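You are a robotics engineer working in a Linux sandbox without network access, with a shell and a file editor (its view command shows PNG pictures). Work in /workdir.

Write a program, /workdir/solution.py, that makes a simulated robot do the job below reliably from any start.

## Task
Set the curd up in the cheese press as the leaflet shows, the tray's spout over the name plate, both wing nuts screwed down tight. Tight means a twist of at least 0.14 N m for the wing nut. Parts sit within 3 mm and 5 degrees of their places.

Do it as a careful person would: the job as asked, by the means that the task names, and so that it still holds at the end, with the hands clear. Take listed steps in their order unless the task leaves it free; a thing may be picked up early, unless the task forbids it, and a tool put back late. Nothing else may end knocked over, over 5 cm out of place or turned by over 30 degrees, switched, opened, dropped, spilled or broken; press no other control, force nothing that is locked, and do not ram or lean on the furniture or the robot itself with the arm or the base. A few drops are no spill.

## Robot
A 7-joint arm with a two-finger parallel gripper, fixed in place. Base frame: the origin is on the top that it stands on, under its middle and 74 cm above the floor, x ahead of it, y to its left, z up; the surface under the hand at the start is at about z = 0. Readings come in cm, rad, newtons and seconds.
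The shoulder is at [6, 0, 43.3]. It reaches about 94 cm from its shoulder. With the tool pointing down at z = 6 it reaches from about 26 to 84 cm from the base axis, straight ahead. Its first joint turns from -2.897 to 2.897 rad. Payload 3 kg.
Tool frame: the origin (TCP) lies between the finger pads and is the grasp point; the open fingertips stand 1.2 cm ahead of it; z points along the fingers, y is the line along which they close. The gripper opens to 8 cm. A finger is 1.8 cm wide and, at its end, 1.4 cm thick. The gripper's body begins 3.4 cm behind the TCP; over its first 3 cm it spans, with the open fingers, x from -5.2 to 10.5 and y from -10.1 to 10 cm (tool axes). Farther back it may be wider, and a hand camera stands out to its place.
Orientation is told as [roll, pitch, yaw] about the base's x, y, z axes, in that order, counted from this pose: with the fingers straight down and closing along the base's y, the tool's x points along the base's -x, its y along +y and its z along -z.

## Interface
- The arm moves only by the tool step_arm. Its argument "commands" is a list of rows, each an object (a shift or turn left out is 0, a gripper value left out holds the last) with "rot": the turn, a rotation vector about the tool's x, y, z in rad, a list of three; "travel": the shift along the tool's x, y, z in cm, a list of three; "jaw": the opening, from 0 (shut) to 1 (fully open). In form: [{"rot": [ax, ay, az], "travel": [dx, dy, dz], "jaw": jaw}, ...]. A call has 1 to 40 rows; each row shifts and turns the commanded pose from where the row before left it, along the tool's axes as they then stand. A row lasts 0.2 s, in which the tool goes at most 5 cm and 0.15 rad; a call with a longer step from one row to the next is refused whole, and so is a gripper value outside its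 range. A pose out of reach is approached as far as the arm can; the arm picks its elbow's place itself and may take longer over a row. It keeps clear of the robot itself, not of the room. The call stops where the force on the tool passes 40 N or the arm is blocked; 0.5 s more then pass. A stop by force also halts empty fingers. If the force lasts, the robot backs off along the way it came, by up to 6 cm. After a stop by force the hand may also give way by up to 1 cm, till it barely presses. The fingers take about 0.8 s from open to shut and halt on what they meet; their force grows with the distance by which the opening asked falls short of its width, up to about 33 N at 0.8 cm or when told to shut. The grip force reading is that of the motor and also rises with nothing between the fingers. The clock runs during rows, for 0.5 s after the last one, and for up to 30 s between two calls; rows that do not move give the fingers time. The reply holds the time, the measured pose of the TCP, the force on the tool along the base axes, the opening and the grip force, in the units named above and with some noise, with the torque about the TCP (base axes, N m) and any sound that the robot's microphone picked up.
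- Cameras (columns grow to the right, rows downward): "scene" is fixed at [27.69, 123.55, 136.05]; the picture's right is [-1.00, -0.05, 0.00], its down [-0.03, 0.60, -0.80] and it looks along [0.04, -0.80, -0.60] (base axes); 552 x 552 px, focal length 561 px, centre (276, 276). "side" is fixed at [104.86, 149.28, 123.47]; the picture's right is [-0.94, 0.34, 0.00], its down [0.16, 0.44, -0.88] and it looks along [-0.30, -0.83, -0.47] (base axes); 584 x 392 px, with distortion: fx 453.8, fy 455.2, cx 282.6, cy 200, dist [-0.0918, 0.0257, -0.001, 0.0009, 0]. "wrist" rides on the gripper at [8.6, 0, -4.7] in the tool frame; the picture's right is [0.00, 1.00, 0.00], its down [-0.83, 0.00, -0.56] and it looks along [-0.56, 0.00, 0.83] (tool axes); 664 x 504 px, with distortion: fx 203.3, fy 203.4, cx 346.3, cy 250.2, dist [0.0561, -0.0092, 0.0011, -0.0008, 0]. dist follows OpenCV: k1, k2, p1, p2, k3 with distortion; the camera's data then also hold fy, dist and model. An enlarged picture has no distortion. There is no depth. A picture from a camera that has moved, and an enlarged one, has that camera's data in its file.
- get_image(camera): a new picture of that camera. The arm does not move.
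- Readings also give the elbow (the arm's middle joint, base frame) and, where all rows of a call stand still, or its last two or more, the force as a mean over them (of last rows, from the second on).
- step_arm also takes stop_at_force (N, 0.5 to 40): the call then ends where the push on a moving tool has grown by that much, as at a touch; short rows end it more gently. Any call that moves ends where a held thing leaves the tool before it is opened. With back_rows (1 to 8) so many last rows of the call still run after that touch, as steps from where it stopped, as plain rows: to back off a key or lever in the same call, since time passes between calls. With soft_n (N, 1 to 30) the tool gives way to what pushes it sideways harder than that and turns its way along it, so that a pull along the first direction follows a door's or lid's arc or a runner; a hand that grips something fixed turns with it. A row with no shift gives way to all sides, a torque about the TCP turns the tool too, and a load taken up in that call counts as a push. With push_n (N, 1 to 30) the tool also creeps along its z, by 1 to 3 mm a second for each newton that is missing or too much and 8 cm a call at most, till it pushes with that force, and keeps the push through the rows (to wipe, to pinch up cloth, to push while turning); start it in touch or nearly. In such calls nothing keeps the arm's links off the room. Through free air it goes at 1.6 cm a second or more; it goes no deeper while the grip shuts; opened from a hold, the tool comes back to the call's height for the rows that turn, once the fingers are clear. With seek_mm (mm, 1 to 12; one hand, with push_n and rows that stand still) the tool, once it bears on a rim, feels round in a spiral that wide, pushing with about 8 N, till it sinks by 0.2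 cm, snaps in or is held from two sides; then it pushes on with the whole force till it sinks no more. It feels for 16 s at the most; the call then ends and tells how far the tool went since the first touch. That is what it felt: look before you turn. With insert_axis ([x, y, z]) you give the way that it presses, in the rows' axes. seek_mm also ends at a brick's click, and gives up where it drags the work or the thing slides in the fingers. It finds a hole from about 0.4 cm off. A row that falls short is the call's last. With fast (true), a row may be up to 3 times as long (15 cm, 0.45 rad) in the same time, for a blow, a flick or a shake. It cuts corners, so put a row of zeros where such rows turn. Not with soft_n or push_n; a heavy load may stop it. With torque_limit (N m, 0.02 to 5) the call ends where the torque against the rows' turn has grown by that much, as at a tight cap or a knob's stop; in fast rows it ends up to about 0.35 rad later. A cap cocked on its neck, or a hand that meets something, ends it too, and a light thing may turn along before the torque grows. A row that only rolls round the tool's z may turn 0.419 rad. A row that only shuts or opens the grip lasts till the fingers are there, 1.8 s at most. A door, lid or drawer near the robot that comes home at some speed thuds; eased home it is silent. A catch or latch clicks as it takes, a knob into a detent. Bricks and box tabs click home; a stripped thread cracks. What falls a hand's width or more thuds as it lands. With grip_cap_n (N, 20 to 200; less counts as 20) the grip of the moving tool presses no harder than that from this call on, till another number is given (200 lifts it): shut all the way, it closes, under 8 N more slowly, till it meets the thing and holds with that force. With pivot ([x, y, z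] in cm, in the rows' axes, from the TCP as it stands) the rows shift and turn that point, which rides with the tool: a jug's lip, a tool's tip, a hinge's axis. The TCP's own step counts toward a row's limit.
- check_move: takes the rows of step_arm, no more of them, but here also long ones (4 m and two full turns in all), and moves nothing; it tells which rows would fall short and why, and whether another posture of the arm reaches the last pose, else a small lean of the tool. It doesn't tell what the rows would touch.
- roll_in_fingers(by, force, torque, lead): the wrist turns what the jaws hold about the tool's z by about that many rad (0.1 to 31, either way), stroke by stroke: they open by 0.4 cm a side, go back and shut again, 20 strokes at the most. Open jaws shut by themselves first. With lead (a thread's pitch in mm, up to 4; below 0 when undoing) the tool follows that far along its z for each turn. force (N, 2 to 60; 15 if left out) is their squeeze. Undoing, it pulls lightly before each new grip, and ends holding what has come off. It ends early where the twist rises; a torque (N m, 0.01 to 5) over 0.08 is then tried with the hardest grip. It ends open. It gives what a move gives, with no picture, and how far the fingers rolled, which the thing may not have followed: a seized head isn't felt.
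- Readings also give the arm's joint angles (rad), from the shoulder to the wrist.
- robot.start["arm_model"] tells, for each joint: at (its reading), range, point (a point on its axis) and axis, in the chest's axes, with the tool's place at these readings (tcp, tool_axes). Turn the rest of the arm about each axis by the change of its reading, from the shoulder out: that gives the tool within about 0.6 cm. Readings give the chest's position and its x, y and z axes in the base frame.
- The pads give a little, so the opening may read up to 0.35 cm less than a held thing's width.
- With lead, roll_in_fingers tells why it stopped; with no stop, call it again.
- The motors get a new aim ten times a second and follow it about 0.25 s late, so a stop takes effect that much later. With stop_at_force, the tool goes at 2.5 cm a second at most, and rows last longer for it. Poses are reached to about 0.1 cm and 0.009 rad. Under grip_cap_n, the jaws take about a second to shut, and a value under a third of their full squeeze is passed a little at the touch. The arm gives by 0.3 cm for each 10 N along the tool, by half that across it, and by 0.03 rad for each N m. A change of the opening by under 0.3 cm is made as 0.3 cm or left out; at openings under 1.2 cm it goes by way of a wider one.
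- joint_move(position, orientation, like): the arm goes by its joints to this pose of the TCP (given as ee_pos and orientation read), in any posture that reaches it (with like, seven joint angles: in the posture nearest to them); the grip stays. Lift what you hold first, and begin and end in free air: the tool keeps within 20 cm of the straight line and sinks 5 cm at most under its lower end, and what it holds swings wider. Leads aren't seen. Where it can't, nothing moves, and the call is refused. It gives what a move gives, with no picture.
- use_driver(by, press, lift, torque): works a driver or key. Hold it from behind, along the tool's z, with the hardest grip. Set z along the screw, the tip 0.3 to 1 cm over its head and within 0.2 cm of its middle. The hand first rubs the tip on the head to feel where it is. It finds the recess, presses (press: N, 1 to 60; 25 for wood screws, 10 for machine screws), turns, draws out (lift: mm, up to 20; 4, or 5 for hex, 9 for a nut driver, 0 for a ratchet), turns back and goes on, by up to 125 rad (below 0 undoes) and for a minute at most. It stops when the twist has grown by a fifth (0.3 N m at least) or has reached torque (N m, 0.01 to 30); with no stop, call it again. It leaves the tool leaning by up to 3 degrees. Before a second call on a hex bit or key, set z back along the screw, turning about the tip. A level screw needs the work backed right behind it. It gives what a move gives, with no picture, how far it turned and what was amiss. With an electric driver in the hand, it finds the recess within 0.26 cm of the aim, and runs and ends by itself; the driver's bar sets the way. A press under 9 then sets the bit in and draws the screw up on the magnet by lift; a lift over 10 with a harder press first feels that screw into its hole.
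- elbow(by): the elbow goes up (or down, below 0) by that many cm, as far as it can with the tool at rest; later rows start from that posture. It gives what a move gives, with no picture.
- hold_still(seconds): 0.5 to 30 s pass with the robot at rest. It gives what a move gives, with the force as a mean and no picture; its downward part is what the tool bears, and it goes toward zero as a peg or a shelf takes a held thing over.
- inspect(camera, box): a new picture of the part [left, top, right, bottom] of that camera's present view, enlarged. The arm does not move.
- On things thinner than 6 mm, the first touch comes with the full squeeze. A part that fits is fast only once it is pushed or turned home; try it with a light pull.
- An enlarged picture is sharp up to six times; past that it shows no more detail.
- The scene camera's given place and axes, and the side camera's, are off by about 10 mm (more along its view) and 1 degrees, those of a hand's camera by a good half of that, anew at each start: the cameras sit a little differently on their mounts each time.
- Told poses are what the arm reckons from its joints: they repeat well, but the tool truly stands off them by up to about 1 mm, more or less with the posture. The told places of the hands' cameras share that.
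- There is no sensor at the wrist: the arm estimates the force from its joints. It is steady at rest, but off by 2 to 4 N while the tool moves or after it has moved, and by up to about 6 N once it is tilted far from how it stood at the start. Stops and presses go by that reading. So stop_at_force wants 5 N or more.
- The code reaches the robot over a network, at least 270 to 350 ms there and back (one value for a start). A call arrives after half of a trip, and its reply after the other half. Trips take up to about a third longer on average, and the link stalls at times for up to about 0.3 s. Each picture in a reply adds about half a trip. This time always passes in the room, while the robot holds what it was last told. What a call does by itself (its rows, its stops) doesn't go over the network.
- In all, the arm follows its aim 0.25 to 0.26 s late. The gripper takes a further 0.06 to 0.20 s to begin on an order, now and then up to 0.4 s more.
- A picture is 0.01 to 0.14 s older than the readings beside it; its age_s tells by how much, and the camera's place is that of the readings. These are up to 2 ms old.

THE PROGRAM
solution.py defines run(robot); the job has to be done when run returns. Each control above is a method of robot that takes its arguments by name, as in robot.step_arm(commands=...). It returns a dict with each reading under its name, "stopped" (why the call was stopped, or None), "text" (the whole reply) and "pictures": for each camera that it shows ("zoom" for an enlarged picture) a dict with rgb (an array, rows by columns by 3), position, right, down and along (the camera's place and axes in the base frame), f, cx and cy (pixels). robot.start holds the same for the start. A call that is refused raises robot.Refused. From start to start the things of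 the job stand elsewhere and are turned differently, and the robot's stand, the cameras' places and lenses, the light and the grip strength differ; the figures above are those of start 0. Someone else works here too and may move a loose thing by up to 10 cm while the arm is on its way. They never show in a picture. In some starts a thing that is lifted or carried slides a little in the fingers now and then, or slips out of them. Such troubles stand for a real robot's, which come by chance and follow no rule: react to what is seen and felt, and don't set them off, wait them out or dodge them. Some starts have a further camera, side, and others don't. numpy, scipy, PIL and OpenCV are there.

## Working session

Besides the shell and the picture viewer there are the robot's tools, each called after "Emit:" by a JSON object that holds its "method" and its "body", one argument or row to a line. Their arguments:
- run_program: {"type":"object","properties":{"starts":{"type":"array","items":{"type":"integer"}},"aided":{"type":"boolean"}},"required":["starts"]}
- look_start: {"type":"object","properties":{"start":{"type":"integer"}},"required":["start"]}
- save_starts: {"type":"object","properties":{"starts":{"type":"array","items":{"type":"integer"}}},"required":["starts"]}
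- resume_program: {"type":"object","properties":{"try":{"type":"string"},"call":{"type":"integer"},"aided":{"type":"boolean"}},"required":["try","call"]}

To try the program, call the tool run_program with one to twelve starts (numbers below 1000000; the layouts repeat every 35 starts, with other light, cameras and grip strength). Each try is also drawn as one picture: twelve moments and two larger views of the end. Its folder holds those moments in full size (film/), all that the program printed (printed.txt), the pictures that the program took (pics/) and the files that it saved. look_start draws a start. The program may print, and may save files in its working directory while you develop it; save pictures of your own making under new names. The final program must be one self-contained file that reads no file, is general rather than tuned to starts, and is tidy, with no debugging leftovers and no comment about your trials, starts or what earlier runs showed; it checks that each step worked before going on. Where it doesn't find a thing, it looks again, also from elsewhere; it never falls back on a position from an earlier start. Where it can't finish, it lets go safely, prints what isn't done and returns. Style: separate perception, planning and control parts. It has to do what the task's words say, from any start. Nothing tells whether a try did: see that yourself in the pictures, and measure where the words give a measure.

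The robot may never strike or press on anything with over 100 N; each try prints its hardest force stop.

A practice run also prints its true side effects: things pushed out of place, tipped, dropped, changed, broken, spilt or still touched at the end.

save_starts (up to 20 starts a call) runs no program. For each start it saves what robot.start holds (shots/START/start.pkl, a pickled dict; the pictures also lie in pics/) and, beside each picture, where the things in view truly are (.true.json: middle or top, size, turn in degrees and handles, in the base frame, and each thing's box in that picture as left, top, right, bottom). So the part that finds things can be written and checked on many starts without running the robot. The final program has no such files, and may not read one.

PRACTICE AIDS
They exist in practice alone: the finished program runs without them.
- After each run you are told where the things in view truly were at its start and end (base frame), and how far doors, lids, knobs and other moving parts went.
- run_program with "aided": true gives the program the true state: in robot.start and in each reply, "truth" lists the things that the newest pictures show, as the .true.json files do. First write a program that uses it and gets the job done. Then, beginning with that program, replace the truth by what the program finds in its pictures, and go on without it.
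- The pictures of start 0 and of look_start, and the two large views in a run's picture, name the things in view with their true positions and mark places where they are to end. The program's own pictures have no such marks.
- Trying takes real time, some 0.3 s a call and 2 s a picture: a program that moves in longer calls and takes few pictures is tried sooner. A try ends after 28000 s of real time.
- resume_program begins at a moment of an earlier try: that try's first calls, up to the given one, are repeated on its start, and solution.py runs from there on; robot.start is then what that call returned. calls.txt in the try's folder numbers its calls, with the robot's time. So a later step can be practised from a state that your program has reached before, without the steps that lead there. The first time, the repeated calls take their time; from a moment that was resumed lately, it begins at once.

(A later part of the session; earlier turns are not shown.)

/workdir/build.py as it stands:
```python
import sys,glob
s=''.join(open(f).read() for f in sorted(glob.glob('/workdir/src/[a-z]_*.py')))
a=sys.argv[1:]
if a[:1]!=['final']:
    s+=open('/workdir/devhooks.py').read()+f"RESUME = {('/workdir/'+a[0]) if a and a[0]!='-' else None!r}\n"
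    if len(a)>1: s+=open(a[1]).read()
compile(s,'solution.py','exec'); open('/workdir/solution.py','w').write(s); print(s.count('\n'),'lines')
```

```bash
cd /workdir && cat src/g_control.py src/e_arm.py
```

```text
# ======================================================================================
# Control: moving the arm and taking pictures
# ======================================================================================

# Paces, in cm a row.
CREEP, GENTLE, CAREFUL, BRISK = 0.14, 0.45, 0.75, 4.5
MAX_ROWS, SHORT_SWEEP, LONG_SWEEP = 40, 0.2, 1.2
NO_WAY = "no way was found"


class Setback(Exception):
    """Something went otherwise than planned, and the step has to be begun anew."""


class NoWay(Setback):
    """The hand cannot be brought to a pose, which is ruled out from then on."""


class GiveUp(Exception):
    """The job cannot be finished."""


class Arm:
    def __init__(self, robot):
        self.robot = robot
        self.lens = robot.start["pictures"]["wrist"]
        self.mount, self.careful = CAMERA_IN_TOOL, False
        self._read(robot.start)

    def _read(self, reply):
        lean = Rotation.from_euler("xyz", reply["orientation"]).as_matrix()
        self.tool = Pose(reply["ee_pos"], lean @ FINGERS_DOWN)
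        self.width, self.joints = reply["width"], np.array(reply["joint angles"])
        self.force, self.torque = np.array(reply["contact_force"]), np.array(reply["ft_torque"])
        self.grip_force = reply["gripper_force"]
        return reply.get("stopped")

    def rows(self, poses, pace):
        rows, here = [], self.tool
        limits = (min(pace, CAREFUL), 0.07) if self.careful else (pace, 0.14)
        for pose in poses:
            for there in straight(here, pose, *limits):
                rows.append({"rot": rotvec(here.R.T @ there.R).tolist(),
                             "travel": here.local(there.p).tolist()})
                here = there
        return rows

    def send(self, rows, **options):
        """Runs the rows; tells why the arm stopped, if it did."""
        for batch in np.array_split(rows, -(-len(rows) // MAX_ROWS)):
            stopped = self._read(self.robot.step_arm(commands=list(batch), **options))
            if stopped:
                return stopped
        return None

    def false_alarm(self, stopped):
        return bool(stopped) and "left the tool" in stopped and self.grips_something()

    def follow(self, poses, pace=BRISK, **options):
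        """Moves through the poses, and goes on after a false alarm about the grip."""
        stopped = self.send(self.rows(poses, pace), **options)
        if self.false_alarm(stopped):
            rest = poses[int(np.argmin([self.miss(pose) for pose in poses])):]
            stopped = self.send(self.rows(rest, pace), **options)
        return stopped

    def sweep_to(self, pose, joints):
        """Goes to a pose and posture by the joints; tells why the arm stopped, if it did."""
        lean = Rotation.from_matrix(pose.R @ FINGERS_DOWN).as_euler("xyz")
        aim = {"position": pose.p.tolist(), "orientation": lean.tolist(), "like": joints.tolist()}
        try:
            stopped = self._read(self.robot.joint_move(**aim))
            if self.false_alarm(stopped):
                stopped = self._read(self.robot.joint_move(**aim))
        except self.robot.Refused:
            stopped = NO_WAY
        return stopped

    def grips_something(self, least_width=0.0):
        """Whether the jaws bear on a thing, at once or after a pause."""
        for pause in (1.5, 0):
            if self.width > max(0.08, least_width) and self.grip_force > 0.7:
                return True
            if pause:
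                self.wait(pause)
        return False

    def steady_grip_force(self):
        self.wait(2.5)
        readings = []
        for _ in range(5):
            self.wait(0.5)
            readings.append(self.grip_force)
        return np.mean(np.sort(readings)[:4])

    def miss(self, pose):
        return pose.apart_from(self.tool)

    def settle(self, pose, within=0.045):
        for _ in range(4):
            if self.miss(pose) < within:
                break
            if self.follow([pose], 2.0):
                raise Setback("the hand met something")

    def feel(self, pose, pace, force):
        """Moves straight to a pose; tells whether a touch ended the move."""
        return self.follow([pose], pace, stop_at_force=force)

    def roll(self, by, pace, jaws=None, **options):
        """Rolls about the tool's z by so many rad a row, first setting the jaws if told to."""
        count = int(np.ceil(abs(by) / pace))
        first = [] if jaws is None else [{"jaw": jaws / FULL_OPENING}]
        return self.send(first + [{"rot": [0, 0, by / max(count, 1)]}] * count + [{}], **options)

    def reaches(self, poses):
        reply = self.robot.check_move(commands=self.rows(poses, 12.0)[:MAX_ROWS])
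        return "fall short" not in reply["text"]

    def raise_elbow(self):
        with contextlib.suppress(self.robot.Refused):
            self._read(self.robot.elbow(by=25))

    def wait(self, seconds):
        self._read(self.robot.hold_still(seconds=seconds))

    def set_jaws(self, width, **options):
        """Takes the jaws to a width, and on to it if a stop halts them."""
        rows = [{"jaw": float(np.clip(width / FULL_OPENING, 0, 1))}, {}]
        if self.send(rows, **options):
            self.send(rows)

    def seek_down(self):
        """Pressing lightly downward, feels round in a small spiral till the hand sinks."""
        self.send([{}, {}], push_n=5, seek_mm=3, insert_axis=(-self.tool.R[2]).tolist())

    def view(self, points=None, most=6.0):
        """A picture of the hand's camera, enlarged to the points if there are any."""
        if points is None:
            picture = self.robot.get_image(camera="wrist")["pictures"]["wrist"]
        else:
            whole = View(self.lens, np.zeros(3), self.width)
            whole.eye = self.tool @ self.mount
            pixels = whole.project(points).clip(0, whole.size)
            low, high = pixels.min(0), pixels.max(0)
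            size = whole.size / np.clip(min(whole.size / np.maximum(high - low, 1)), 1, most)
            corner = np.clip((low + high - size) / 2, 0, whole.size - size)
            frame = [float(v) for v in (*corner, *(corner + size))]
            picture = self.robot.inspect(camera="wrist", box=frame)["pictures"]["zoom"]
        return View(picture, self.tool.p, self.width, self.mount)


class Rover:
    """Takes the hand about the scene, clear of what is known to stand there, and looks."""

    def __init__(self, robot):
        self.arm, self.kinematics = Arm(robot), Kinematics(robot.start)
        self.scene = self.planner = self.held = None
        self.grip_width, self.setbacks = 0.0, 0
        self.grey = np.zeros(3)

    def travel(self, target, then=None):
        """Goes to a target; if it can't, that is ruled out, with the pose meant to follow it."""
        arm = self.arm
        if target is None:
            raise Setback("no free pose was found for the hand")
        goal = target, self.kinematics.posture_for(target, then)
        for slowly in (arm.careful, False, False):
            route = self.planner.route((arm.tool, arm.joints), goal, arm.width, self.held)
            if route is None:
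                break
            done = self.glide(route) if slowly else all(map(self.take_posture, route))
            if done and arm.miss(target) < 0.5:
                return
            if abs(arm.joints[2]) > 1.0:
                self.unfold()
        self.planner.unreached += [target, then or target]
        raise NoWay("the arm cannot get to a pose")

    def unfold(self):
        """Brings the elbow of a cramped arm up again."""
        arm = self.arm
        arm.follow([self.planner.unfolded(arm.tool, arm.width, self.held)], 2.0)
        arm.raise_elbow()

    def glide(self, route):
        """Takes the hand along a route by rows, which shake a lightly held part less."""
        poses = self.kinematics.tools_at(swept([self.arm.joints, *route]))
        return self.arrived(poses[-1], self.arm.follow(poses))

    def take_posture(self, goal, start=None):
        """Turns the joints evenly to a posture; tells whether they got there.

        A sweep that is long or is refused is halved, and a short one that is refused goes by rows.
        """
        arm = self.arm
        start = arm.joints if start is None else start
        turns, pose = np.abs(goal - start), self.kinematics.tool_at(goal)
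        if turns.max() < 0.012:
            return True
        stopped = NO_WAY if turns[:-1].max() > LONG_SWEEP else arm.sweep_to(pose, goal)
        if stopped is NO_WAY and turns.max() > SHORT_SWEEP:
            middle = (start + goal) / 2
            return self.take_posture(middle, start) and self.take_posture(goal, middle)
        if stopped is NO_WAY:
            stopped = arm.follow([pose], 3.0)
        return self.arrived(pose, stopped)

    def arrived(self, pose, stopped):
        self.check_hold()
        if stopped:
            raise Setback("the hand was stopped on its way")
        return self.arm.miss(pose) < 1.0

    def note_held(self, part):
        self.held, self.arm.careful = part, bool(part and part.kind.soft)

    def still_holds(self):
        if self.held and not self.arm.grips_something(0.6 * self.grip_width):
            self.note_held(None)
        return self.held is not None

    def check_hold(self):
        if self.held and not self.still_holds():
            raise Setback("the part has slipped from the fingers")

    def look(self, points=None, most=6.0):
        view = self.arm.view(points, most)
        if self.scene:
            screens = self.scene.screens + self.scene.loose
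            if self.held:
                screens.append(self.held.placed(view.tool @ self.held.pose))
            view.balance(self.scene.board, screens, self.grey)
            self.grey = view.grey
        return view

    def look_from(self, points, distance, frame=None, **wishes):
        """Goes to a viewpoint for the points and takes a picture of them, or of a frame."""
        for _ in range(4):
            with contextlib.suppress(NoWay):
                self.travel(self.planner.viewpoint(points, distance, self.arm.tool, **wishes))
                return self.look(points if frame is None else frame)
        raise Setback("no viewpoint was reached")

    def look_from_two_sides(self, points, distance, frame, slant):
        first = self.look_from(points, distance, frame, slant=slant)
        sight = unit(points.mean(0) - first.eye.p)
        return [first, self.look_from(points, distance, frame, slant=slant, earlier=[sight])]

    def overview(self, azimuth):
        radial = turn(Z * azimuth)[:, 0]
        pose = Pose(np.r_[self.kinematics.shoulder[:2], 48] + 43 * radial,
                    tool_axes(azimuth, 15 * DEG))
        if self.scene:
            self.travel(pose)
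        else:
            self.take_posture(self.kinematics.posture_for(pose))
        return self.look()

    def calibrate(self):
        """(support, pose) of the camera on the hand: from a wide picture, then from close-ups."""
        arm = self.arm
        arm.set_jaws(FULL_OPENING)
        arm.mount = CAMERA_IN_TOOL
        arm.mount = camera_mount([self.look(arm.tool([(0, -8, 0), (0, 8, 0)]), 1.3)] * 2, 1.5)[1]
        fingers = [Body(open_fingers_shape([side]), arm.tool) for side in SIDES]
        return camera_mount([self.look(padded(finger, 0.8), 5.5) for finger in fingers], 0.4)

    def find_press(self):
        """Looks round for the press, and sets the scene up by it."""
        ahead, mount = self.kinematics.azimuth(self.arm.tool.p), (0.0, None)
        for tries, aside in enumerate((0, 35, -35, 70, -70, 15, -15)):
            overview = self.overview(np.clip(ahead + aside * DEG, -2.2, 2.2))
            if mount[0] < 0.8:
                mount = best([mount, self.calibrate()])
            self.arm.mount = mount[1] or CAMERA_IN_TOOL
            overview.eye = overview.tool @ self.arm.mount
            score, press = best(press_near(overview, place) for place in press_candidates(overview))
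            if press:
                score, press = press_near(self.look(padded(press, 5)), press.pose.p)
            if score > SURE and mount[0] > 0.8 - 0.07 * tries:
                break
        else:
            raise GiveUp("the press was not found")
        if press.pose.local(np.zeros(3))[1] > 0:
            press = press.turned(turn(Z * np.pi))
        self.set_scene(press, overview)
        self.check_name_plate(overview)
        return overview

    def set_scene(self, press, overview):
        self.scene = Scene(press)
        self.planner = Planner(self.kinematics, self.scene)
        overview.balance(self.scene.board, self.scene.screens, self.grey)
        self.grey = overview.grey
        self.scene.note_surroundings(overview, [])

    def check_name_plate(self, overview):
        """Makes sure of the side on which the name plate is, and turns the scene if need be."""
        press, yellow = self.scene.press, np.zeros(2)
        slant = 0.5
        for side in SIDES:
            sight = unit(press.pose.R @ (0, -side * np.tan(slant), -1))
            view = self.look_from(press.pose([(x, 0, z) for x in (-12, 12) for z in (2, 18)]), 30,
                                  padded(press, 3), slant=slant, towards=sight)
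            score, press = refit(press, [view], (0.6, 0.25), slack(1, 0.05, 0.1, 3))
            yellow = np.maximum(yellow, name_plate_sides(press, view))
            if abs(yellow[0] - yellow[1]) > 0.08:
                break
        if yellow[1] > yellow[0]:
            self.set_scene(press.turned(turn(Z * np.pi)), overview)
        else:
            self.scene.press = press

    def measure_press(self):
        """Fixes the press's pose from two sides; seeks it afresh if it has been moved."""
        scene = self.scene
        press = scene.press
        for least in (1.2 * SURE, 0.9 * SURE):
            points = press.pose([(x, y, 5) for x in (-8, 8) for y in (-6, 6)])
            views = self.look_from_two_sides(points, 27, padded(press, 2.5), 0.35)
            score, press = press_again(press, views, scene.stack)
            if score > least:
                scene.press = press
                return scene.update()
            view = self.look_from(points, 40, padded(press, 12))
            score, found = best(press_near(view, place) for place in press_candidates(view))
            if score > 0.7 * SURE:
                askew = found.pose.R[:, 0] @ press.pose.R[:, 0] < 0
                press = found.turned(turn(Z * np.pi * askew))
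        raise Setback("the press is not where it was")

    def survey(self, overview=None, spread=1.0, slant=0.0):
        """Pictures the board and the table round it tile by tile, and notes what lies there."""
        scene, views = self.scene, []
        for x, y in ((-26, -14), (-26, 10), (0, 10), (26, 10), (26, -14), (0, -14)):
            centre = np.array([x * spread, y * spread, 1])
            inner, frame = (scene.board.pose([centre + (a * wide, b * 0.88 * wide, 0)
                                              for a in SIDES for b in SIDES])
                            for wide in (8, 17 * spread))
            try:
                views.append(self.look_from(inner, 38, frame, slant=slant))
            except Setback as setback:
                print("A tile was left out:", setback)
        if overview:
            scene.note_surroundings(overview, views)
        scene.note_loose_parts(views)

    def examine(self, rough):
        """A close look from two sides at a part noted earlier: (the part, the views)."""
        scene, kind = self.scene, rough.kind
        screens = scene.screens + scene.others(rough)
        core = min(0.5 * kind.shape.reach, 0.6 * kind.shape.middle[2])
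        part, views, sights, distance = rough, [], [], 15 + 1.3 * kind.shape.reach
        for _ in range(3):
            views.append(self.look_from(around(part.middle + 0.3 * Z, core), distance,
                                        padded(part, 2.0), slant=0.45, earlier=sights))
            sights.append(unit(part.middle - views[-1].eye.p))
            score, found = best([
                locate(kind, part.middle, views[-2:], scene.ground, screens, len(views) > 1),
                sharpened(part, views[-2:], scene.ground, screens, 0.3)])
            if score < 0.5 * SURE:
                break
            part = found
            if len(views) > 1 and all(likeness(part, [view], screens, give=0.15) > 0.9 * SURE
                                      for view in views[-2:]):
                scene.loose = scene.others(rough) + [part]
                return part, views[-2:]
        scene.false_leads.append(rough)
        scene.loose = scene.others(rough)
        raise Setback(f"the {kind.name} is not where it was noted")


# ======================================================================================
# Planning: what the arm reaches and which way it goes
# ======================================================================================

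FLANGE_BACK, WRIST_OFFSET, LINK_RADIUS = 20.7, 8.8, 6.2
EASY_SPAN, ROOMY_SPAN, FULL_STRETCH = (24.0, 69.0), 30.0, 71.3
LEVEL = 2.5
SWEEP_STEP = np.array([0.02, 0.02, 0.03, 0.03, 0.06, 0.06, 0.1])


def spin(axes, angles):
    """Rotation matrices about one axis for many angles."""
    k = np.cross(np.eye(3), axes)
    return (np.eye(3) + np.sin(angles)[:, None, None] * k
            + (1 - np.cos(angles))[:, None, None] * (k @ k))


class Kinematics:
    def __init__(self, start):
        model = start["arm_model"]
        chest = Pose(start["chest position"], np.array(start["chest axes"]).T)
        self.zero = np.array(model["at"])
        self.low, self.high = np.array(model["range"]).T
        self.points = chest(model["point"])
        self.axes = unit(np.array(model["axis"]) @ chest.R.T)
        self.tool = chest @ Pose(model["tcp"], np.array(model["tool_axes"]).T)
        self.shoulder = self.points[0]

    def forward(self, joints):
        """For rows of joint angles: joint points, joint axes, tool places and tool axes."""
        R, t = np.tile(np.eye(3), (len(joints), 1, 1)), np.zeros((len(joints), 3))
        points, axes = [], []
        for i, (point, axis) in enumerate(zip(self.points, self.axes)):
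            points.append(R @ point + t)
            axes.append(R @ axis)
            R = R @ spin(axis, joints[:, i] - self.zero[i])
            t = points[-1] - R @ point
        return np.stack(points, 1), np.stack(axes, 1), R @ self.tool.p + t, R @ self.tool.R

    def tools_at(self, postures):
        return [Pose(*pose) for pose in zip(*self.forward(postures)[2:])]

    def tool_at(self, joints):
        return self.tools_at(joints[None])[0]

    def azimuth(self, place):
        return np.arctan2(*(place - self.shoulder)[1::-1])

    def first_guess(self, pose):
        """A posture with the elbow up that faces a pose and has the hand rolled like it."""
        azimuth = self.azimuth(pose.p)
        relative = turn(-Z * azimuth) @ pose.R @ FINGERS_DOWN
        roll = rotvec(swing(Z, relative[:, 2]).T @ relative)[2]
        return azimuth, 0.3, 0.1, 2.1, 0, 0.75, 135 * DEG - (roll + 135 * DEG) % (2 * np.pi)

    def wrist(self, pose):
        """Where the wrist stands from the shoulder, with the elbow up."""
        flange = pose.p - FLANGE_BACK * pose.axis - self.shoulder
        inward = -unit(np.r_[flange[:2], 0]) - 0.3 * Z * (pose.axis[:2] @ unit(flange[:2]))
        return flange + WRIST_OFFSET * unit(inward - pose.axis * (inward @ pose.axis))

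    def wrist_span(self, pose):
        return np.linalg.norm(self.wrist(pose))

    def within_span(self, pose, least, most):
        """The pose, moved level toward or away from the shoulder till the arm reaches it."""
        for _ in range(3):
            wrist = self.wrist(pose)
            span, level = np.linalg.norm(wrist), wrist * (1, 1, 0)
            if least <= span <= most:
                break
            radius = np.sqrt(max(np.clip(span, least, most) ** 2 - wrist[2] ** 2, 0))
            pose = pose.shifted(radius * unit(level) - level)
        return pose

    def solve(self, poses, near=None, swivels=True):
        """Joint angles for each pose, and its strain: 0 if easy, infinite out of reach.

        They lie close to the postures near, or else have the elbow as high as the limits allow.
        An arm that may not swivel keeps the angle of its third joint, and comes as near as it can.
        """
        places, frames = np.array([p.p for p in poses]), np.array([p.R for p in poses])
        first = [self.first_guess(p) for p in poses] if near is None else near
        joints = np.broadcast_to(first, (len(poses), 7))
        free_steps, stride = (22, 0.4) if near is None else (0, 0.15)
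        scale, low, high = np.r_[np.ones(3), np.full(3, 25.0)], self.low + 0.03, self.high - 0.03
        for step in range(32):
            points, axes, tcp, R = self.forward(joints)
            miss = scale * np.c_[places - tcp, rotvec(frames @ R.transpose(0, 2, 1))]
            J = (scale * np.concatenate([np.cross(axes, tcp[:, None] - points), axes], 2))
            pull = np.einsum("nij,nj->ni", J, miss)
            J[((joints >= high) & (pull > 0)) | ((joints <= low) & (pull < 0))] = 0
            J[:, 2] *= swivels
            inverse = J @ np.linalg.inv(J.transpose(0, 2, 1) @ J + 2.0 * np.eye(6))
            wish = self._crowding(joints) * -1.5
            wish[:, 2] -= 0.3 * joints[:, 2]
            wish *= step < free_steps
            left = miss - np.einsum("nij,ni->nj", J, wish)
            change = wish + np.einsum("nij,nj->ni", inverse, left)
            change /= np.maximum(1, np.abs(change).max(1, keepdims=True) / stride)
            joints = np.clip(joints + change, low, high)
        swivel = np.abs(joints[:, 2] * np.sin(joints[:, 1]))
        strain = (swivel + 0.3 * np.abs(joints[:, 2]) + 6 * (self._crowding(joints) ** 2).sum(1)
                  + 12 * np.abs(joints[:, 2]) * np.maximum(0.35 - np.abs(joints[:, 5]), 0)
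                  + 3 * np.maximum(joints[:, 3] - 2.8, 0) + 40 * np.maximum(joints[:, 3] - 2.95, 0)
                  + 2 * np.maximum(1.0 - joints[:, 3], 0) + 4 * np.maximum(-joints[:, 5], 0))
        strain[(np.linalg.norm(miss, axis=1) > 0.15) | (joints[:, 3] < 0.68)
               | (np.abs(joints[:, 2]) > 1.3)] = np.inf
        return joints, strain

    def _crowding(self, joints):
        crowding = (np.maximum(joints - (self.high - 0.45), 0)
                    + np.minimum(joints - (self.low + 0.45), 0))
        crowding[:, 3] = 0
        return crowding

    def posture_for(self, pose, then=None):
        """The posture for a pose; if it can be, one from which the arm goes straight on to then."""
        if then:
            joints = self.solve([pose], self.solve([then])[0][0])[0][0]
            if pose.apart_from(self.tool_at(joints)) < 0.15:
                return joints
        return self.solve([pose])[0][0]

    def lifted(self, pose, rises, aside):
        """The pose raised by some amounts, stepping aside at first and as the arm's span asks."""
        span = self.wrist_span(pose)
        return [self.within_span(pose.shifted(rise * Z + min(rise / LEVEL, 1) * aside),
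                                 min(span + 0.3 * rise, EASY_SPAN[0]), max(span, EASY_SPAN[1]))
                for rise in rises]

    def column(self, pose, joints, rises, aside):
        """Postures for the lifted pose in which the elbow comes up, even if the hand must turn."""
        near = np.tile(joints, (len(rises), 1))
        near[:, 2] *= np.clip(1 - rises / 15, 0, 1)
        return self.solve(self.lifted(pose, rises, aside), near, swivels=False)[0]

    def link_balls(self, joints):
        """Centres of balls, LINK_RADIUS wide, that cover the forearm and wrist."""
        points, axes, _, _ = self.forward(joints)
        elbow, wrist, side = points[:, 3], points[:, 5], axes[:, 5]
        balls = [wrist + s * (elbow - wrist) + d * side
                 for s in (0, 0.15, 0.3, 0.5, 0.75, 1) for d in (0, 6.5 * (s < 0.6))]
        return np.stack(balls, 1)


def straight(start, end, step=1.0, turn_step=0.1):
    """Poses along the straight way from start (left out) to end."""
    twist = end.twist_from(start)
    count = int(np.ceil(max(np.linalg.norm(twist[:3]) / step,
                            np.linalg.norm(twist[3:]) / turn_step, 1e-6)))
    return [start.nudged(twist * (i + 1) / count) for i in range(count)]


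def sweep(start, end):
    """Postures, about 1.5 cm apart at the hand, while the joints turn evenly from start to end."""
    return np.linspace(start, end, 2 + int(np.abs((end - start) / SWEEP_STEP).max()))


def swept(postures):
    """The postures passed, after the first, on sweeps from each of some postures to the next."""
    return np.vstack([sweep(*ends)[1:] for ends in zip(postures, postures[1:])] or postures)


def thinned(postures, clear):
    """The postures after the first, less those that a short or a clear sweep can skip."""
    here, *rest = postures
    while rest:
        last = next((k for k in range(len(rest) - 1, 0, -1)
                     if np.abs(rest[k] - here).max() < 0.2 or clear(here, rest[k])), 0)
        here, *rest = rest[last:]
        yield here
```

```bash
cd /workdir && ls runs/068_start227/state_*.pkl | tr '\n' ' ' ; echo; grep -n -E "Setback|REFUSED|STATE|state" runs/068_start227/log.txt | head -60; sed -n 1,200p devhooks.py
```

```text
runs/068_start227/state_121.pkl runs/068_start227/state_217.pkl runs/068_start227/state_246.pkl runs/068_start227/state_25.pkl runs/068_start227/state_306.pkl runs/068_start227/state_337.pkl runs/068_start227/state_373.pkl runs/068_start227/state_412.pkl runs/068_start227/state_451.pkl runs/068_start227/state_530.pkl 
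8:[43|100] Setback with the tray: the part has slipped from the fingers
13:[69|161] Setback with the tray: the tray has gone from under the hand
112:[474|986] Setback with the washer: the part has slipped from the fingers
125:[539|1107] Setback with the washer: the washer is not where it was noted
130:[571|1170] Setback with the washer: the washer has gone from under the hand
133:[599|1227] Setback with the washer: the washer is not where it was noted
182:[923|1829] Setback with the washer: the washer has gone from under the hand
185:[944|1876] Setback with the washer: the washer is not where it was noted
188:[969|1929] Setback with the washer: the washer is not where it was noted
192:[998|2001] Setback with the washer: the washer is not where it was noted
195:[1019|2047] Setback with the washer: the washer is not where it was noted
198:[1044|2094] Setback with the washer: the washer is not where it was noted
201:[1076|2171] Setback with the washer: the washer is not where it was noted
204:[1096|2210] Setback with the washer: the washer is not where it was noted
208:[1127|2280] Setback with the washer: the washer is not where it was noted
212:[1164|2371] Setback with the washer: the washer is not where it was noted
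215:[1192|2430] Setback with the washer: the washer is not where it was noted


# ---- development hooks (not in the final build)
import pickle as _pk, time as _tm, os as _os, traceback as _tb
from PIL import Image as _Im, ImageDraw as _Dr
cv2.setNumThreads(1)
np.set_printoptions(precision=2, suppress=True, linewidth=200)
_D = dict(n=0, calls=0, t=0.0, k=0)
_print = print
def print(*a):
    with open('log.txt', 'a') as f: _print(f"[{_D['calls']}|{_D['t']:.0f}]", *a, file=f)
class _Spy:
    def __init__(s, r): s.r = r; s.start = r.start; s.Refused = r.Refused
    def __getattr__(s, n):
        f = getattr(s.r, n)
        def g(**k):
            _D['calls'] += 1
            try: r = f(**k)
            except s.Refused as e: print('     REFUSED', n, str(e)[:160], np.round(k.get('position', 0), 1), _D.get('q'), np.array(k.get('like', 0))); raise
            if n == 'joint_move' and np.abs(np.array(r['joint angles']) - k['like']).max() > .35: print('     UNLIKE', np.array(k['like']), np.array(r['joint angles']), r['ee_pos'])
            _D['t'] = r.get('time', _D['t'])
            if r.get('stopped'): print('     STOP', r['stopped'].split(';')[0].replace('stopped in ', '').replace('the force on the tool changed by as much as was asked', 'F')[:90], r.get('ee_pos'), r.get('contact_force'))
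            if 'joint angles' in r: _D['q'] = np.array(r['joint angles'])
            _D['text'] = r.get('text', '')
            if 'gripper_force' in r: _D['gf'] = r['gripper_force']
            if r.get('sound') or r.get('sounds') or 'heard' in r.get('text', ''): print('     SOUND', [l for l in r['text'].split('\n') if 'sound' in l or 'heard' in l])
            if n == 'check_move' and 'short' in r['text']: print('     check', r['text'][:200])
            return r
        return g
def _ov(view, bodies, label, screens=()):
    im = np.ascontiguousarray((255 * np.clip(view.rgb / 255., 0, 1) ** .75).astype(np.uint8))
    for b, c in zip(bodies, [(255, 0, 255), (0, 255, 255)] * 9):
        (P,), T, (vis,) = b.shape.edges(b.pose.local([view.eye.p])); W = b.pose(P[vis])
        for u in view.project(W[view.shows(W, screens)]): cv2.circle(im, (int(u[0] * 16), int(u[1] * 16)), 18, c, -1, cv2.LINE_AA, 4)
    cv2.putText(im, f"{_D['calls']} {label}", (5, 28), 0, .9, (255, 255, 0), 2); _D['k'] += 1
    _Im.fromarray(im).save(f"ov_{_D['calls']:04d}_{_D['k'] % 10}_{label.split()[0]}.jpg", quality=85)
def _dump(name, **k):
    def enc(v):
        if isinstance(v, View): return ('View', {a: enc(b) for a, b in v.__dict__.items() if a not in ('screens', 'rgb')}, cv2.imencode('.png', v.rgb)[1], v.opening)
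        if isinstance(v, Part): return ('Part', v.kind.name, v.pose.p, v.pose.R)
        if isinstance(v, Body): return ('Body', [n for n, s in globals().items() if s is v.shape][0], v.pose.p, v.pose.R)
        if isinstance(v, Pose): return ('Pose', v.p, v.R)
        if isinstance(v, list): return [enc(x) for x in v]
        return v
    _pk.dump({a: enc(b) for a, b in k.items()}, open(name, 'wb'))
def _dec(v):
    if isinstance(v, list): return [_dec(x) for x in v]
    if isinstance(v, tuple) and v and isinstance(v[0], str):
        if v[0] == 'Pose': return Pose(*v[1:])
        if v[0] == 'Part': return Part([s.kind for s in LEAFLET_STEPS if s.kind.name == v[1]][0], Pose(*v[2:]))
        if v[0] == 'Body': return Body(globals()[v[1]], Pose(*v[2:]))
        if v[0] == 'View':
            w = View.__new__(View); w.__dict__.update({a: _dec(b) for a, b in v[1].items()}); w.rgb = cv2.imdecode(v[2], 1)
            w.screens = [Body(hand_shape(round(v[3], 1)), w.tool)]; return w
    return v
def _state(job):
    S = job.scene
    return dict(press=S.press, board=S.board, leaflets=S.leaflets, cloth=cv2.imencode('.png', np.uint8(S.cloth.heights * 20))[1], centre=S.cloth.centre, loose=S.loose,
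                seated=[[LEAFLET_STEPS.index(s), p] for s, p in S.seated.items()], mount=job.arm.mount, grey=job.grey)
def _scene(d):
    S = Scene(d['press']); S.board, S.leaflets, S.loose = d['board'], d['leaflets'], d['loose']; S.cloth = Relief(d['centre']); S.cloth.heights[:] = cv2.imdecode(d['cloth'], 0) / 20
    S.seated = {LEAFLET_STEPS[i]: p for i, p in d['seated']}; S.update(); return S
def _load(f): return {a: _dec(b) for a, b in _pk.load(open(f, 'rb')).items()}
def _desc(job, p):
    B = job.scene.press.pose; return f"{p.kind.name} at {B.local(p.middle)} axis {B.R.T @ p.pose.axis}"
def _wrap(owner, name):
    def deco(f):
        old = owner[name] if isinstance(owner, dict) else getattr(owner, name)
        new = lambda *a, **k: f(old, *a, **k)
        owner.__setitem__(name, new) if isinstance(owner, dict) else setattr(owner, name, new)
    return deco
@_wrap(View, '__init__')
def _(old, s, pic, tcp, opening, *a): s.opening = opening; old(s, pic, tcp, opening, *a)
@_wrap(Rover, 'look')
def _(old, s, *a, **k): v = old(s, *a, **k); _D['views'] = _D.get('views', [])[-5:] + [v]; return v
@_wrap(Rover, 'survey')
def _(old, s, *a, **k):
    old(s, *a, **k); print('SURVEY', [f"{p.kind.name[:3]}{s.scene.press.pose.local(p.middle)[:2].round()}" for p in s.scene.loose])
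    _dump(f"survey_{_D['calls']}.pkl", views=_D['views'], **_state(s))
@_wrap(Rover, 'measure_press')
def _(old, s):
    old(s); P = s.scene.press; print('press', P.pose.p, round(rotvec(P.pose.R)[2] / DEG, 2), round(support(P, _D['views'][-2:], s.scene.stack, .4), 2))
@_wrap(Rover, 'examine')
def _(old, s, rough):
    try: p, views = old(s, rough)
    except Setback:
        _dump(f"exam_{_D['calls']}.pkl", views=_D['views'][-3:], part=rough, **_state(s)); _ov(_D['views'][-1], [rough], 'notfound'); raise
    _dump(f"exam_{_D['calls']}.pkl", views=views, part=p, **_state(s))
    print(' exam', _desc(s, p), [round(float(likeness(p, [v], s.scene.screens)), 2) for v in views]); _ov(views[-1], [p], 'exam'); return p, views
@_wrap(Planner, 'transfer')
def _(old, s, part, step, *a):
    t = _tm.process_time(); r = old(s, part, step, *a)
    if r.pick: print(f"  plan seat={r.to_seat} {r.pick.cost:.1f}+{r.put.cost:.1f} tilt {angle(r.pick.tool.axis, -Z) / DEG:.0f}>{angle(r.put.tool.axis, -Z) / DEG:.0f} lean {angle(r.put.part.axis, Z) / DEG:.0f} grip {r.pick.grip.tool.p} w {r.pick.grip.width:.1f} cpu {_tm.process_time() - t:.0f}")
    return r
@_wrap(globals(), 'in_hand')
def _(old, e, view):
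    sc, p = old(e, view); d = p.pose.twist_from(e.pose); T = view.tool.R.T
    print(f"  hand {sc:.2f} d {T @ (p.middle - e.middle)} rot {(T @ d[3:] / DEG).round(1)} w {view.opening}"); _ov(view, [p], 'hand')
    _dump(f"hand_{_D['calls']}.pkl", view=view, expected=e, part=p); return sc, p
@_wrap(Handler, 'sight_seat')
def _(old, s, step):
    a = seat_of(step, s.scene.press); g = s.guide_for(step)[0]; r = old(s, step); print('  seat shift', r.p - a.p)
    _dump(f"seat_{_D['calls']}.pkl", view=_D['views'][-1], guide=g, held=s.held, **_state(s))
    if g.shape is not PRESS: _ov(_D['views'][-1], [g.placed(Pose(np.r_[r.p[:2], g.pose.p[2]], g.pose.R))], 'guide')
    return r
@_wrap(Handler, 'lower')
def _(old, s, tool, entry, drop):
    r = old(s, tool, entry, drop); print('  lower', r, s.arm.tool.p - tool.p, 'drop', round(drop, 2), 'F', s.arm.force); return r
@_wrap(Handler, 'look_at_seat')
def _(old, s, step, R):
    sc, p, views = old(s, step, R); _ov(views[-1], [p], 'seated', s.scene.screens); _dump(f"check_{_D['calls']}.pkl", views=views, part=p, **_state(s))
    print(f"  seat check {step.kind.name}: {sc:.2f} off {p.pose.p - seat_of(step, s.scene.press).p} tilt {angle(p.pose.axis, Z) / DEG:.1f}", 'ok' if sits_in_place(step, p, s.scene.press) else 'BAD'); return sc, p, views
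@_wrap(Handler, 'close_on')
def _(old, s, kind, w):
    r = old(s, kind, w)
    if kind.soft or not r: print('  close', r, round(w, 2), s.arm.width, s.arm.grip_force, _D.get('steady') if kind.soft else '')
    return r
@_wrap(Arm, 'steady_grip_force')
def _(old, s):
    a = s.width, s.grip_force; r = old(s); _D['steady'] = f'first {a} mean {r:.1f}'; return r
@_wrap(Arm, 'seek_down')
def _(old, s):
    a = s.tool.p; old(s); print('  SEEK', s.tool.p - a, _D['text'].split('\n')[0][:200])
@_wrap(Screwer, 'start_thread')
def _(old, s):
    z = s.arm.tool.p[2]; r = old(s); print('  thread', r, round(s.arm.tool.p[2] - z, 2), s.arm.force, s.arm.torque); return r
@_wrap(Screwer, 'measure_nut')
def _(old, s, step):
    a = s.nut_on(step)
    try: old(s, step)
    finally: _dump(f"nut_{_D['calls']}.pkl", views=_D['views'][-2:], part=a, **_state(s))
    b = s.nut_on(step); print(f"  nut {step.side} z {b.pose.p[2]:.2f} d {b.pose.p - a.pose.p} dyaw {((heading(b.pose.R) - heading(a.pose.R)) / DEG + 90) % 180 - 90:.0f} sup {support(b, _D['views'][-2:], (), .4):.2f} q {s.arm.joints}"); _ov(_D['views'][-1], [b], 'nut')
@_wrap(Screwer, 'stroke')
def _(old, s, step, pace):
    _D['loaded'] = []; r = old(s, step, pace)
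    if r or len(_D['loaded']) > 2: print(f"   stroke {step.side} z {s.nut_on(step).pose.p[2]:.2f} {r} left {s.stroke_left(s.nut_on(step)) / DEG:.0f} T/w/gf {' '.join(_D['loaded'])}")
    return r
@_wrap(Arm, 'roll')
def _(old, s, *a, **k):
    r = old(s, *a, **k); _D.setdefault('loaded', []).append(f"{s.torque[2]}/{s.width}/{_D['gf']}"); return r
@_wrap(Arm, 'follow')
def _(old, s, poses, *a, **k):
    q = s.joints; r = old(s, poses, *a, **k)
    if not r and len(poses) > 1 and not k and s.miss(poses[-1]) > 0.5:
        i = int(np.argmin([s.miss(p) for p in poses])); print(f'   SHORT {i}/{len(poses)} at', s.tool.p, 'miss', round(s.miss(poses[i]), 1), 'q', q, '>', s.joints, 'goal', poses[-1].p, [l for l in _D['text'].split('\n') if 'short' in l][:1])
    return r
@_wrap(Planner, 'route')
def _(old, s, a, b, *k):
    if _D.get('goal') is b: print('   REROUTE at', a[0].p, a[1], 'to', b[0].p, b[1], 'miss', round(a[0].apart_from(b[0]), 1))
    _D['goal'] = b; return old(s, a, b, *k)
@_wrap(Handler, 'pick_up')
def _(old, s, kind, pick, views):
    try: return old(s, kind, pick, views)
    except Setback:
        _dump(f"pick_{_D['calls']}.pkl", view=_D['views'][-1], views=list(views), part=Part(kind, pick.part), **_state(s)); raise
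@_wrap(Job, 'carry_out')
def _(old, s, step, tight=False):
    if step not in s.scene.seated or tight: _dump(f"state_{_D['calls']}.pkl", **_state(s)); print('STEP', step.kind.name, step.side, 'tight' * tight, f'cpu {_tm.process_time():.0f}')
    old(s, step, tight)
@_wrap(Job, 'run')
def _(old, s):
    try: old(s)
    except GiveUp: raise
    except Exception as e: print('CRASH', _tb.format_exc()[-1200:]); _print('CRASH', repr(e)); raise
@_wrap(Job, 'prepare')
def _(old, s):
    if not RESUME: return old(s)
    d = _load(RESUME); s.scene = _scene(d); s.planner = Planner(s.kinematics, s.scene); s.arm.mount, s.grey = d['mount'], d['grey']
@_wrap(globals(), 'run')
def _(old, robot):
    r = _Spy(robot)
    if RESUME:
        _D['calls'] = int(RESUME.split('_')[-1][:-4]); f = _os.path.dirname(RESUME) + '/start.pkl'
        st = _pk.load(open(f if _os.path.exists(f) else '/workdir/shots/%d/start.pkl' % (int(RESUME.split('start')[1].split('/')[0]) % 35), 'rb'))
        r.start = {**st, **robot.start, 'pictures': st['pictures'], 'chest position': st['chest position'], 'chest axes': st['chest axes']}
    _pk.dump({**r.start, 'pictures': {'wrist': r.start['pictures']['wrist']}}, open('start.pkl', 'wb'))
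    try: old(r)
    except Exception as e: print(_tb.format_exc()[-1200:]); _print(repr(e))
    print('END cpu', round(_tm.process_time()))
```

```bash
cd /workdir && grep -n "REFUSED" runs/068_start227/log.txt | head; sed -n 105,128p runs/068_start227/log.txt | cut -c1-200; sed -n 526,534p runs/068_start227/calls.txt | cut -c1-160; python3 build.py runs/068_start227/state_530.pkl
```

```text
[443|935]   lower True [-0.03  0.13 -0.73] drop 0.0 F [-1.1 -0.3  2. ]
[451|946]   seat check spring: 0.94 off [-0.01  0.06 -0.15] tilt 0.1 ok
[451|946] STEP washer -1  cpu 231
[458|957]  exam washer at [17.02  1.02  2.21] axis [-0.  0.  1.] [0.88, 0.84]
[458|957]   plan seat=True 1.0+0.2 tilt 0>0 lean 0 grip [0.  0.  0.7] w 2.4 cpu 1
[471|979]   hand 0.85 d [0.01 0.02 0.01] rot [-0.   0.1 -0. ] w 2.27
[472|982]      STOP the held thing left the tool [45.56, 3.12, 11.65] [-0.6, 0.5, -1.9]
[474|986] Setback with the washer: the part has slipped from the fingers
[482|996] press [56.84 15.94 -0.03] -135.14 0.66
[494|1015] SURVEY ['was[24.  1.]', 'was[ 0. -6.]', 'win[32. -3.]', 'win[32. -7.]']
[499|1034]  exam washer at [23.97  1.1   2.24] axis [-0.  0.  1.] [0.89, 0.71]
[499|1034]   plan seat=True 1.5+0.5 tilt 0>0 lean 0 grip [0.  0.  0.7] w 2.4 cpu 1
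[512|1054]   hand 0.84 d [0.03 0.01 0.02] rot [-0.1  0.4  0. ] w 2.27
[516|1062]   hand 0.87 d [ 0.02 -0.   -0.02] rot [ 0.   0.3 -0. ] w 2.25
[516|1062]   seat shift [-0.02  0.17  0.  ]
[518|1064]   hand 0.87 d [ 0. -0. -0.] rot [ 0.  0. -0.] w 2.25
[518|1064]   seat shift [0.01 0.12 0.  ]
[524|1075]   lower True [ 0.04  0.02 -0.06] drop 0.0 F [0.7 0.9 1.8]
[530|1088]   seat check washer: 0.77 off [ 0.07  0.11 -0.13] tilt 0.3 ok
[530|1088] STEP washer 1  cpu 253
[539|1107] Setback with the washer: the washer is not where it was noted
[545|1117] press [56.86 15.95 -0.03] -135.21 0.67
[557|1135] SURVEY ['was[21. -7.]', 'win[32. -3.]', 'win[32. -7.]']
[564|1159]  exam washer at [20.44 -6.43  2.41] axis [-0.89 -0.46  0.01] [0.56, 0.36]
526 1078.4 s step_arm
527 1079.9 s joint_move
528 1080.2 s inspect
529 1088.0 s joint_move
530 1088.3 s inspect
531 1090.8 s joint_move
532 1091.0 s inspect
533 1098.3 s joint_move
534 1099.4 s joint_move
3230 lines
```

Emit:
{"method": "resume_program", "body": {
  "try": "068_start227",
  "call": 530
}}

```text
start 227: the program ran to its end; ended at 2081 s after 465 calls; force stops 0; side effects: none; picture: runs/069_start227/film.png
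truly, at the start (base frame, cm): whey tray middle [75.9, 25.3, 2.3], turned -135.0 degrees; drained curd middle [81.5, 41.8, 3.1], turned 41.0 degrees; cheese mould middle [62.4, 39.2, 4.5], turned -19.0 degrees; follower disc middle [72.5, 52.0, 2.2], turned -79.0 degrees; pressure block middle [47.4, -12.6, 2.6], turned -97.0 degrees; press crossbar middle [43.1, 25.3, 1.9], turned 89.0 degrees; press spring middle [39.5, 3.3, 2.6], turned -133.0 degrees; thick washer middle [45.6, 3.2, 2.3], turned -135.0 degrees; press spring middle [54.3, -8.9, 1.4], turned -43.0 degrees; thick washer middle [40.7, -1.8, 2.3], turned -135.0 degrees; wing nut middle [32.1, -4.9, 2.1], turned 52.0 degrees; wing nut middle [29.2, -2.2, 2.1], turned -100.0 degrees
truly, at the end (base frame, cm): whey tray middle [56.2, 16.8, 4.8], turned -135.0 degrees; drained curd middle [56.9, 15.9, 6.5], turned 115.0 degrees; cheese mould middle [57.0, 15.9, 7.4], turned -19.0 degrees; follower disc middle [57.0, 15.9, 10.5], turned -165.0 degrees; pressure block middle [57.1, 15.9, 11.3], turned -176.0 degrees; press crossbar middle [57.0, 16.0, 13.4], turned 45.0 degrees; press spring middle [63.0, 21.9, 15.5], turned -122.0 degrees; thick washer middle [50.9, 9.9, 17.1], turned 4.0 degrees; press spring middle [51.0, 10.0, 15.5], turned 139.0 degrees; thick washer middle [62.9, 22.0, 17.1], turned 128.0 degrees; wing nut middle [62.9, 21.9, 18.5], turned -37.0 degrees; wing nut middle [50.9, 9.9, 18.5], turned -147.0 degrees; cheese press bed middle [56.9, 15.9, 9.7], turned -135.0 degrees; grey dairy board middle [55.5, 17.3, 1.3], turned -135.0 degrees; cheese press leaflet middle [94.9, 13.6, 13.3], turned -133.0 degrees
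```

```bash
cd /workdir && head -40 runs/069_start227/log.txt | cut -c1-200; cat t32.py; cat dl.py
```

```text
[530|0] STEP washer 1  cpu 1
[539|1107] Setback with the washer: the washer is not where it was noted
[545|1118] press [56.87 15.95 -0.04] -135.22 0.67
[557|1137] SURVEY ['was[1. 5.]', 'win[32. -7.]', 'win[32. -3.]']
[564|1165] Setback with the washer: the washer is not where it was noted
[570|1175] press [56.85 15.96 -0.04] -135.2 0.6
[574|1184]   seat check washer: 0.31 off [0.21 0.02 0.26] tilt 1.2 ok
[586|1202] SURVEY ['was[ 4. -1.]', 'win[32. -7.]', 'win[32. -3.]']
[592|1229] Setback with the washer: the washer is not where it was noted
[598|1239] press [56.86 16.    0.  ] -135.21 0.54
[602|1249]   seat check washer: 0.32 off [0.23 0.04 0.2 ] tilt 1.3 ok
[617|1276] SURVEY ['was[21. -6.]', 'win[32. -3.]', 'win[32. -7.]']
[622|1306]  exam washer at [20.49 -6.47  2.4 ] axis [-0.9  -0.45  0.  ] [0.53, 0.41]
[622|1306]   plan seat=False 2.8+1.5 tilt 0>48 lean 42 grip [0.65 0.   0.25] w 2.4 cpu 2
[635|1328]   hand 0.86 d [-0.26  0.01  0.13] rot [-0.1 -1.  -0.3] w 2.15
[641|1338]   hand 0.97 d [-0.06 -0.    0.03] rot [ 0.   1.4 -0.2] w 2.15
[652|1355]  exam washer at [ 19.59 -13.96   1.45] axis [-0. -0.  1.] [0.71, 0.86]
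[652|1355]   plan seat=True 4.8+0.2 tilt 0>0 lean 0 grip [0.  0.  1.3] w 2.4 cpu 0
[664|1373]   hand 0.96 d [-0.07  0.    0.12] rot [ 0.3  0.2 -0. ] w 2.25
[669|1381]   hand 0.87 d [-0.01  0.    0.  ] rot [-0.2 -0.1 -0. ] w 2.25
[669|1381]   seat shift [-0.03 -0.11  0.  ]
[675|1393]   lower True [ 0.02  0.   -0.11] drop 0.0 F [-1.2  1.1  1.9]
[681|1401]   seat check washer: 0.88 off [-0.02 -0.07 -0.06] tilt 0.9 ok
[681|1401] STEP wing nut -1  cpu 83
[686|1412]  exam wing nut at [32.02 -2.74  2.05] axis [-0.12  0.99 -0.  ] [0.88, 0.8]
[686|1412]   plan seat=False 1.7+0.4 tilt 45>39 lean 6 grip [ 0.16 -0.55  1.6 ] w 4.1 cpu 2
[698|1436]   hand 0.90 d [-0.04  0.03  0.1 ] rot [0.5 0.2 0.5] w 3.89
[702|1446]   hand 0.92 d [-0.01 -0.    0.01] rot [0.2 0.4 0.4] w 3.89
[711|1464]  exam wing nut at [29.93 10.08  2.25] axis [-0. -0.  1.] [0.59, 0.65]
[711|1464]   plan seat=True 1.2+0.2 tilt 0>0 lean 0 grip [0.   0.   1.55] w 1.6 cpu 0
[722|1484]   hand 0.78 d [-0.03  0.01  0.02] rot [0.2 0.  0.5] w 1.59
[727|1491]   hand 0.76 d [ 0.05 -0.   -0.04] rot [ 0.1 -0.6  0. ] w 1.59
[727|1491]   seat shift [ 0.1  -0.12  0.  ]
[733|1501]      STOP row 7: F [63.01, 21.88, 19.73] [-1.4, 1.0, 1.0]
[733|1501]   lower True [ 0.03 -0.01  0.09] drop 0.0 F [-1.4  1.   1. ]
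[735|1506]      STOP row 5: F [62.9, 21.97, 19.69] [-4.3, -0.2, 0.5]
[735|1506]   thread True -0.04 [-4.3 -0.2  0.5] [ 0.07 -0.01 -0.13]
[746|1523]   nut -1 z 18.09 d [ 0.03  0.01 -0.07] dyaw 22 sup 0.87 q [-0.26  0.64  0.65  1.96 -0.57  0.73 -2.25]
[768|1570]   nut -1 z 17.85 d [0.02 0.   0.02] dyaw -2 sup 0.82 q [-0.27  0.66  0.67  1.96 -0.59  0.74 -2.24]
[784|1601]   nut -1 z 17.65 d [-0.01 -0.   -0.01] dyaw -2 sup 0.82 q [-0.27  0.66  0.66  1.96 -0.6   0.73 -2.22]
exec(open('dl.py').read())
run=sys.argv[1]
for name in sys.argv[2:]:
  d=_load(f'runs/{run}/{name}.pkl'); S=_scene(d); K=Kinematics(pickle.load(open(f'runs/{run}/start.pkl','rb'))); pl=Planner(K,S)
  part=d['part']; step=[s for s in LEAFLET_STEPS if s.kind is part.kind and s not in S.seated][0]
  t=time.process_time(); r=pl.transfer(part,step)
  print(name,part.pose.p,part.pose.axis,part.pose.R[:,0],'low',part.corners[:,2].min().round(2),'cpu',round(time.process_time()-t,1), r.cost, r.to_seat)
  if r: print('    ',r.pick.cost,r.pick.tool.p,r.pick.tool.axis,r.pick.tool.R[:,1],K.solve([r.pick.tool]))
# offline: full source + dev loaders
import sys,glob,time,pickle,json,os
for f in sorted(glob.glob('/workdir/src/[a-z]_*.py')): exec(compile(open(f).read(),f,'exec'))
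_h=open('/workdir/devhooks.py').read(); _p=print
exec(_h[:_h.index('@_wrap(View')]); print=_p
_d=open('/workdir/dv.py').read(); exec(_d[_d.index('from mont'):])
```

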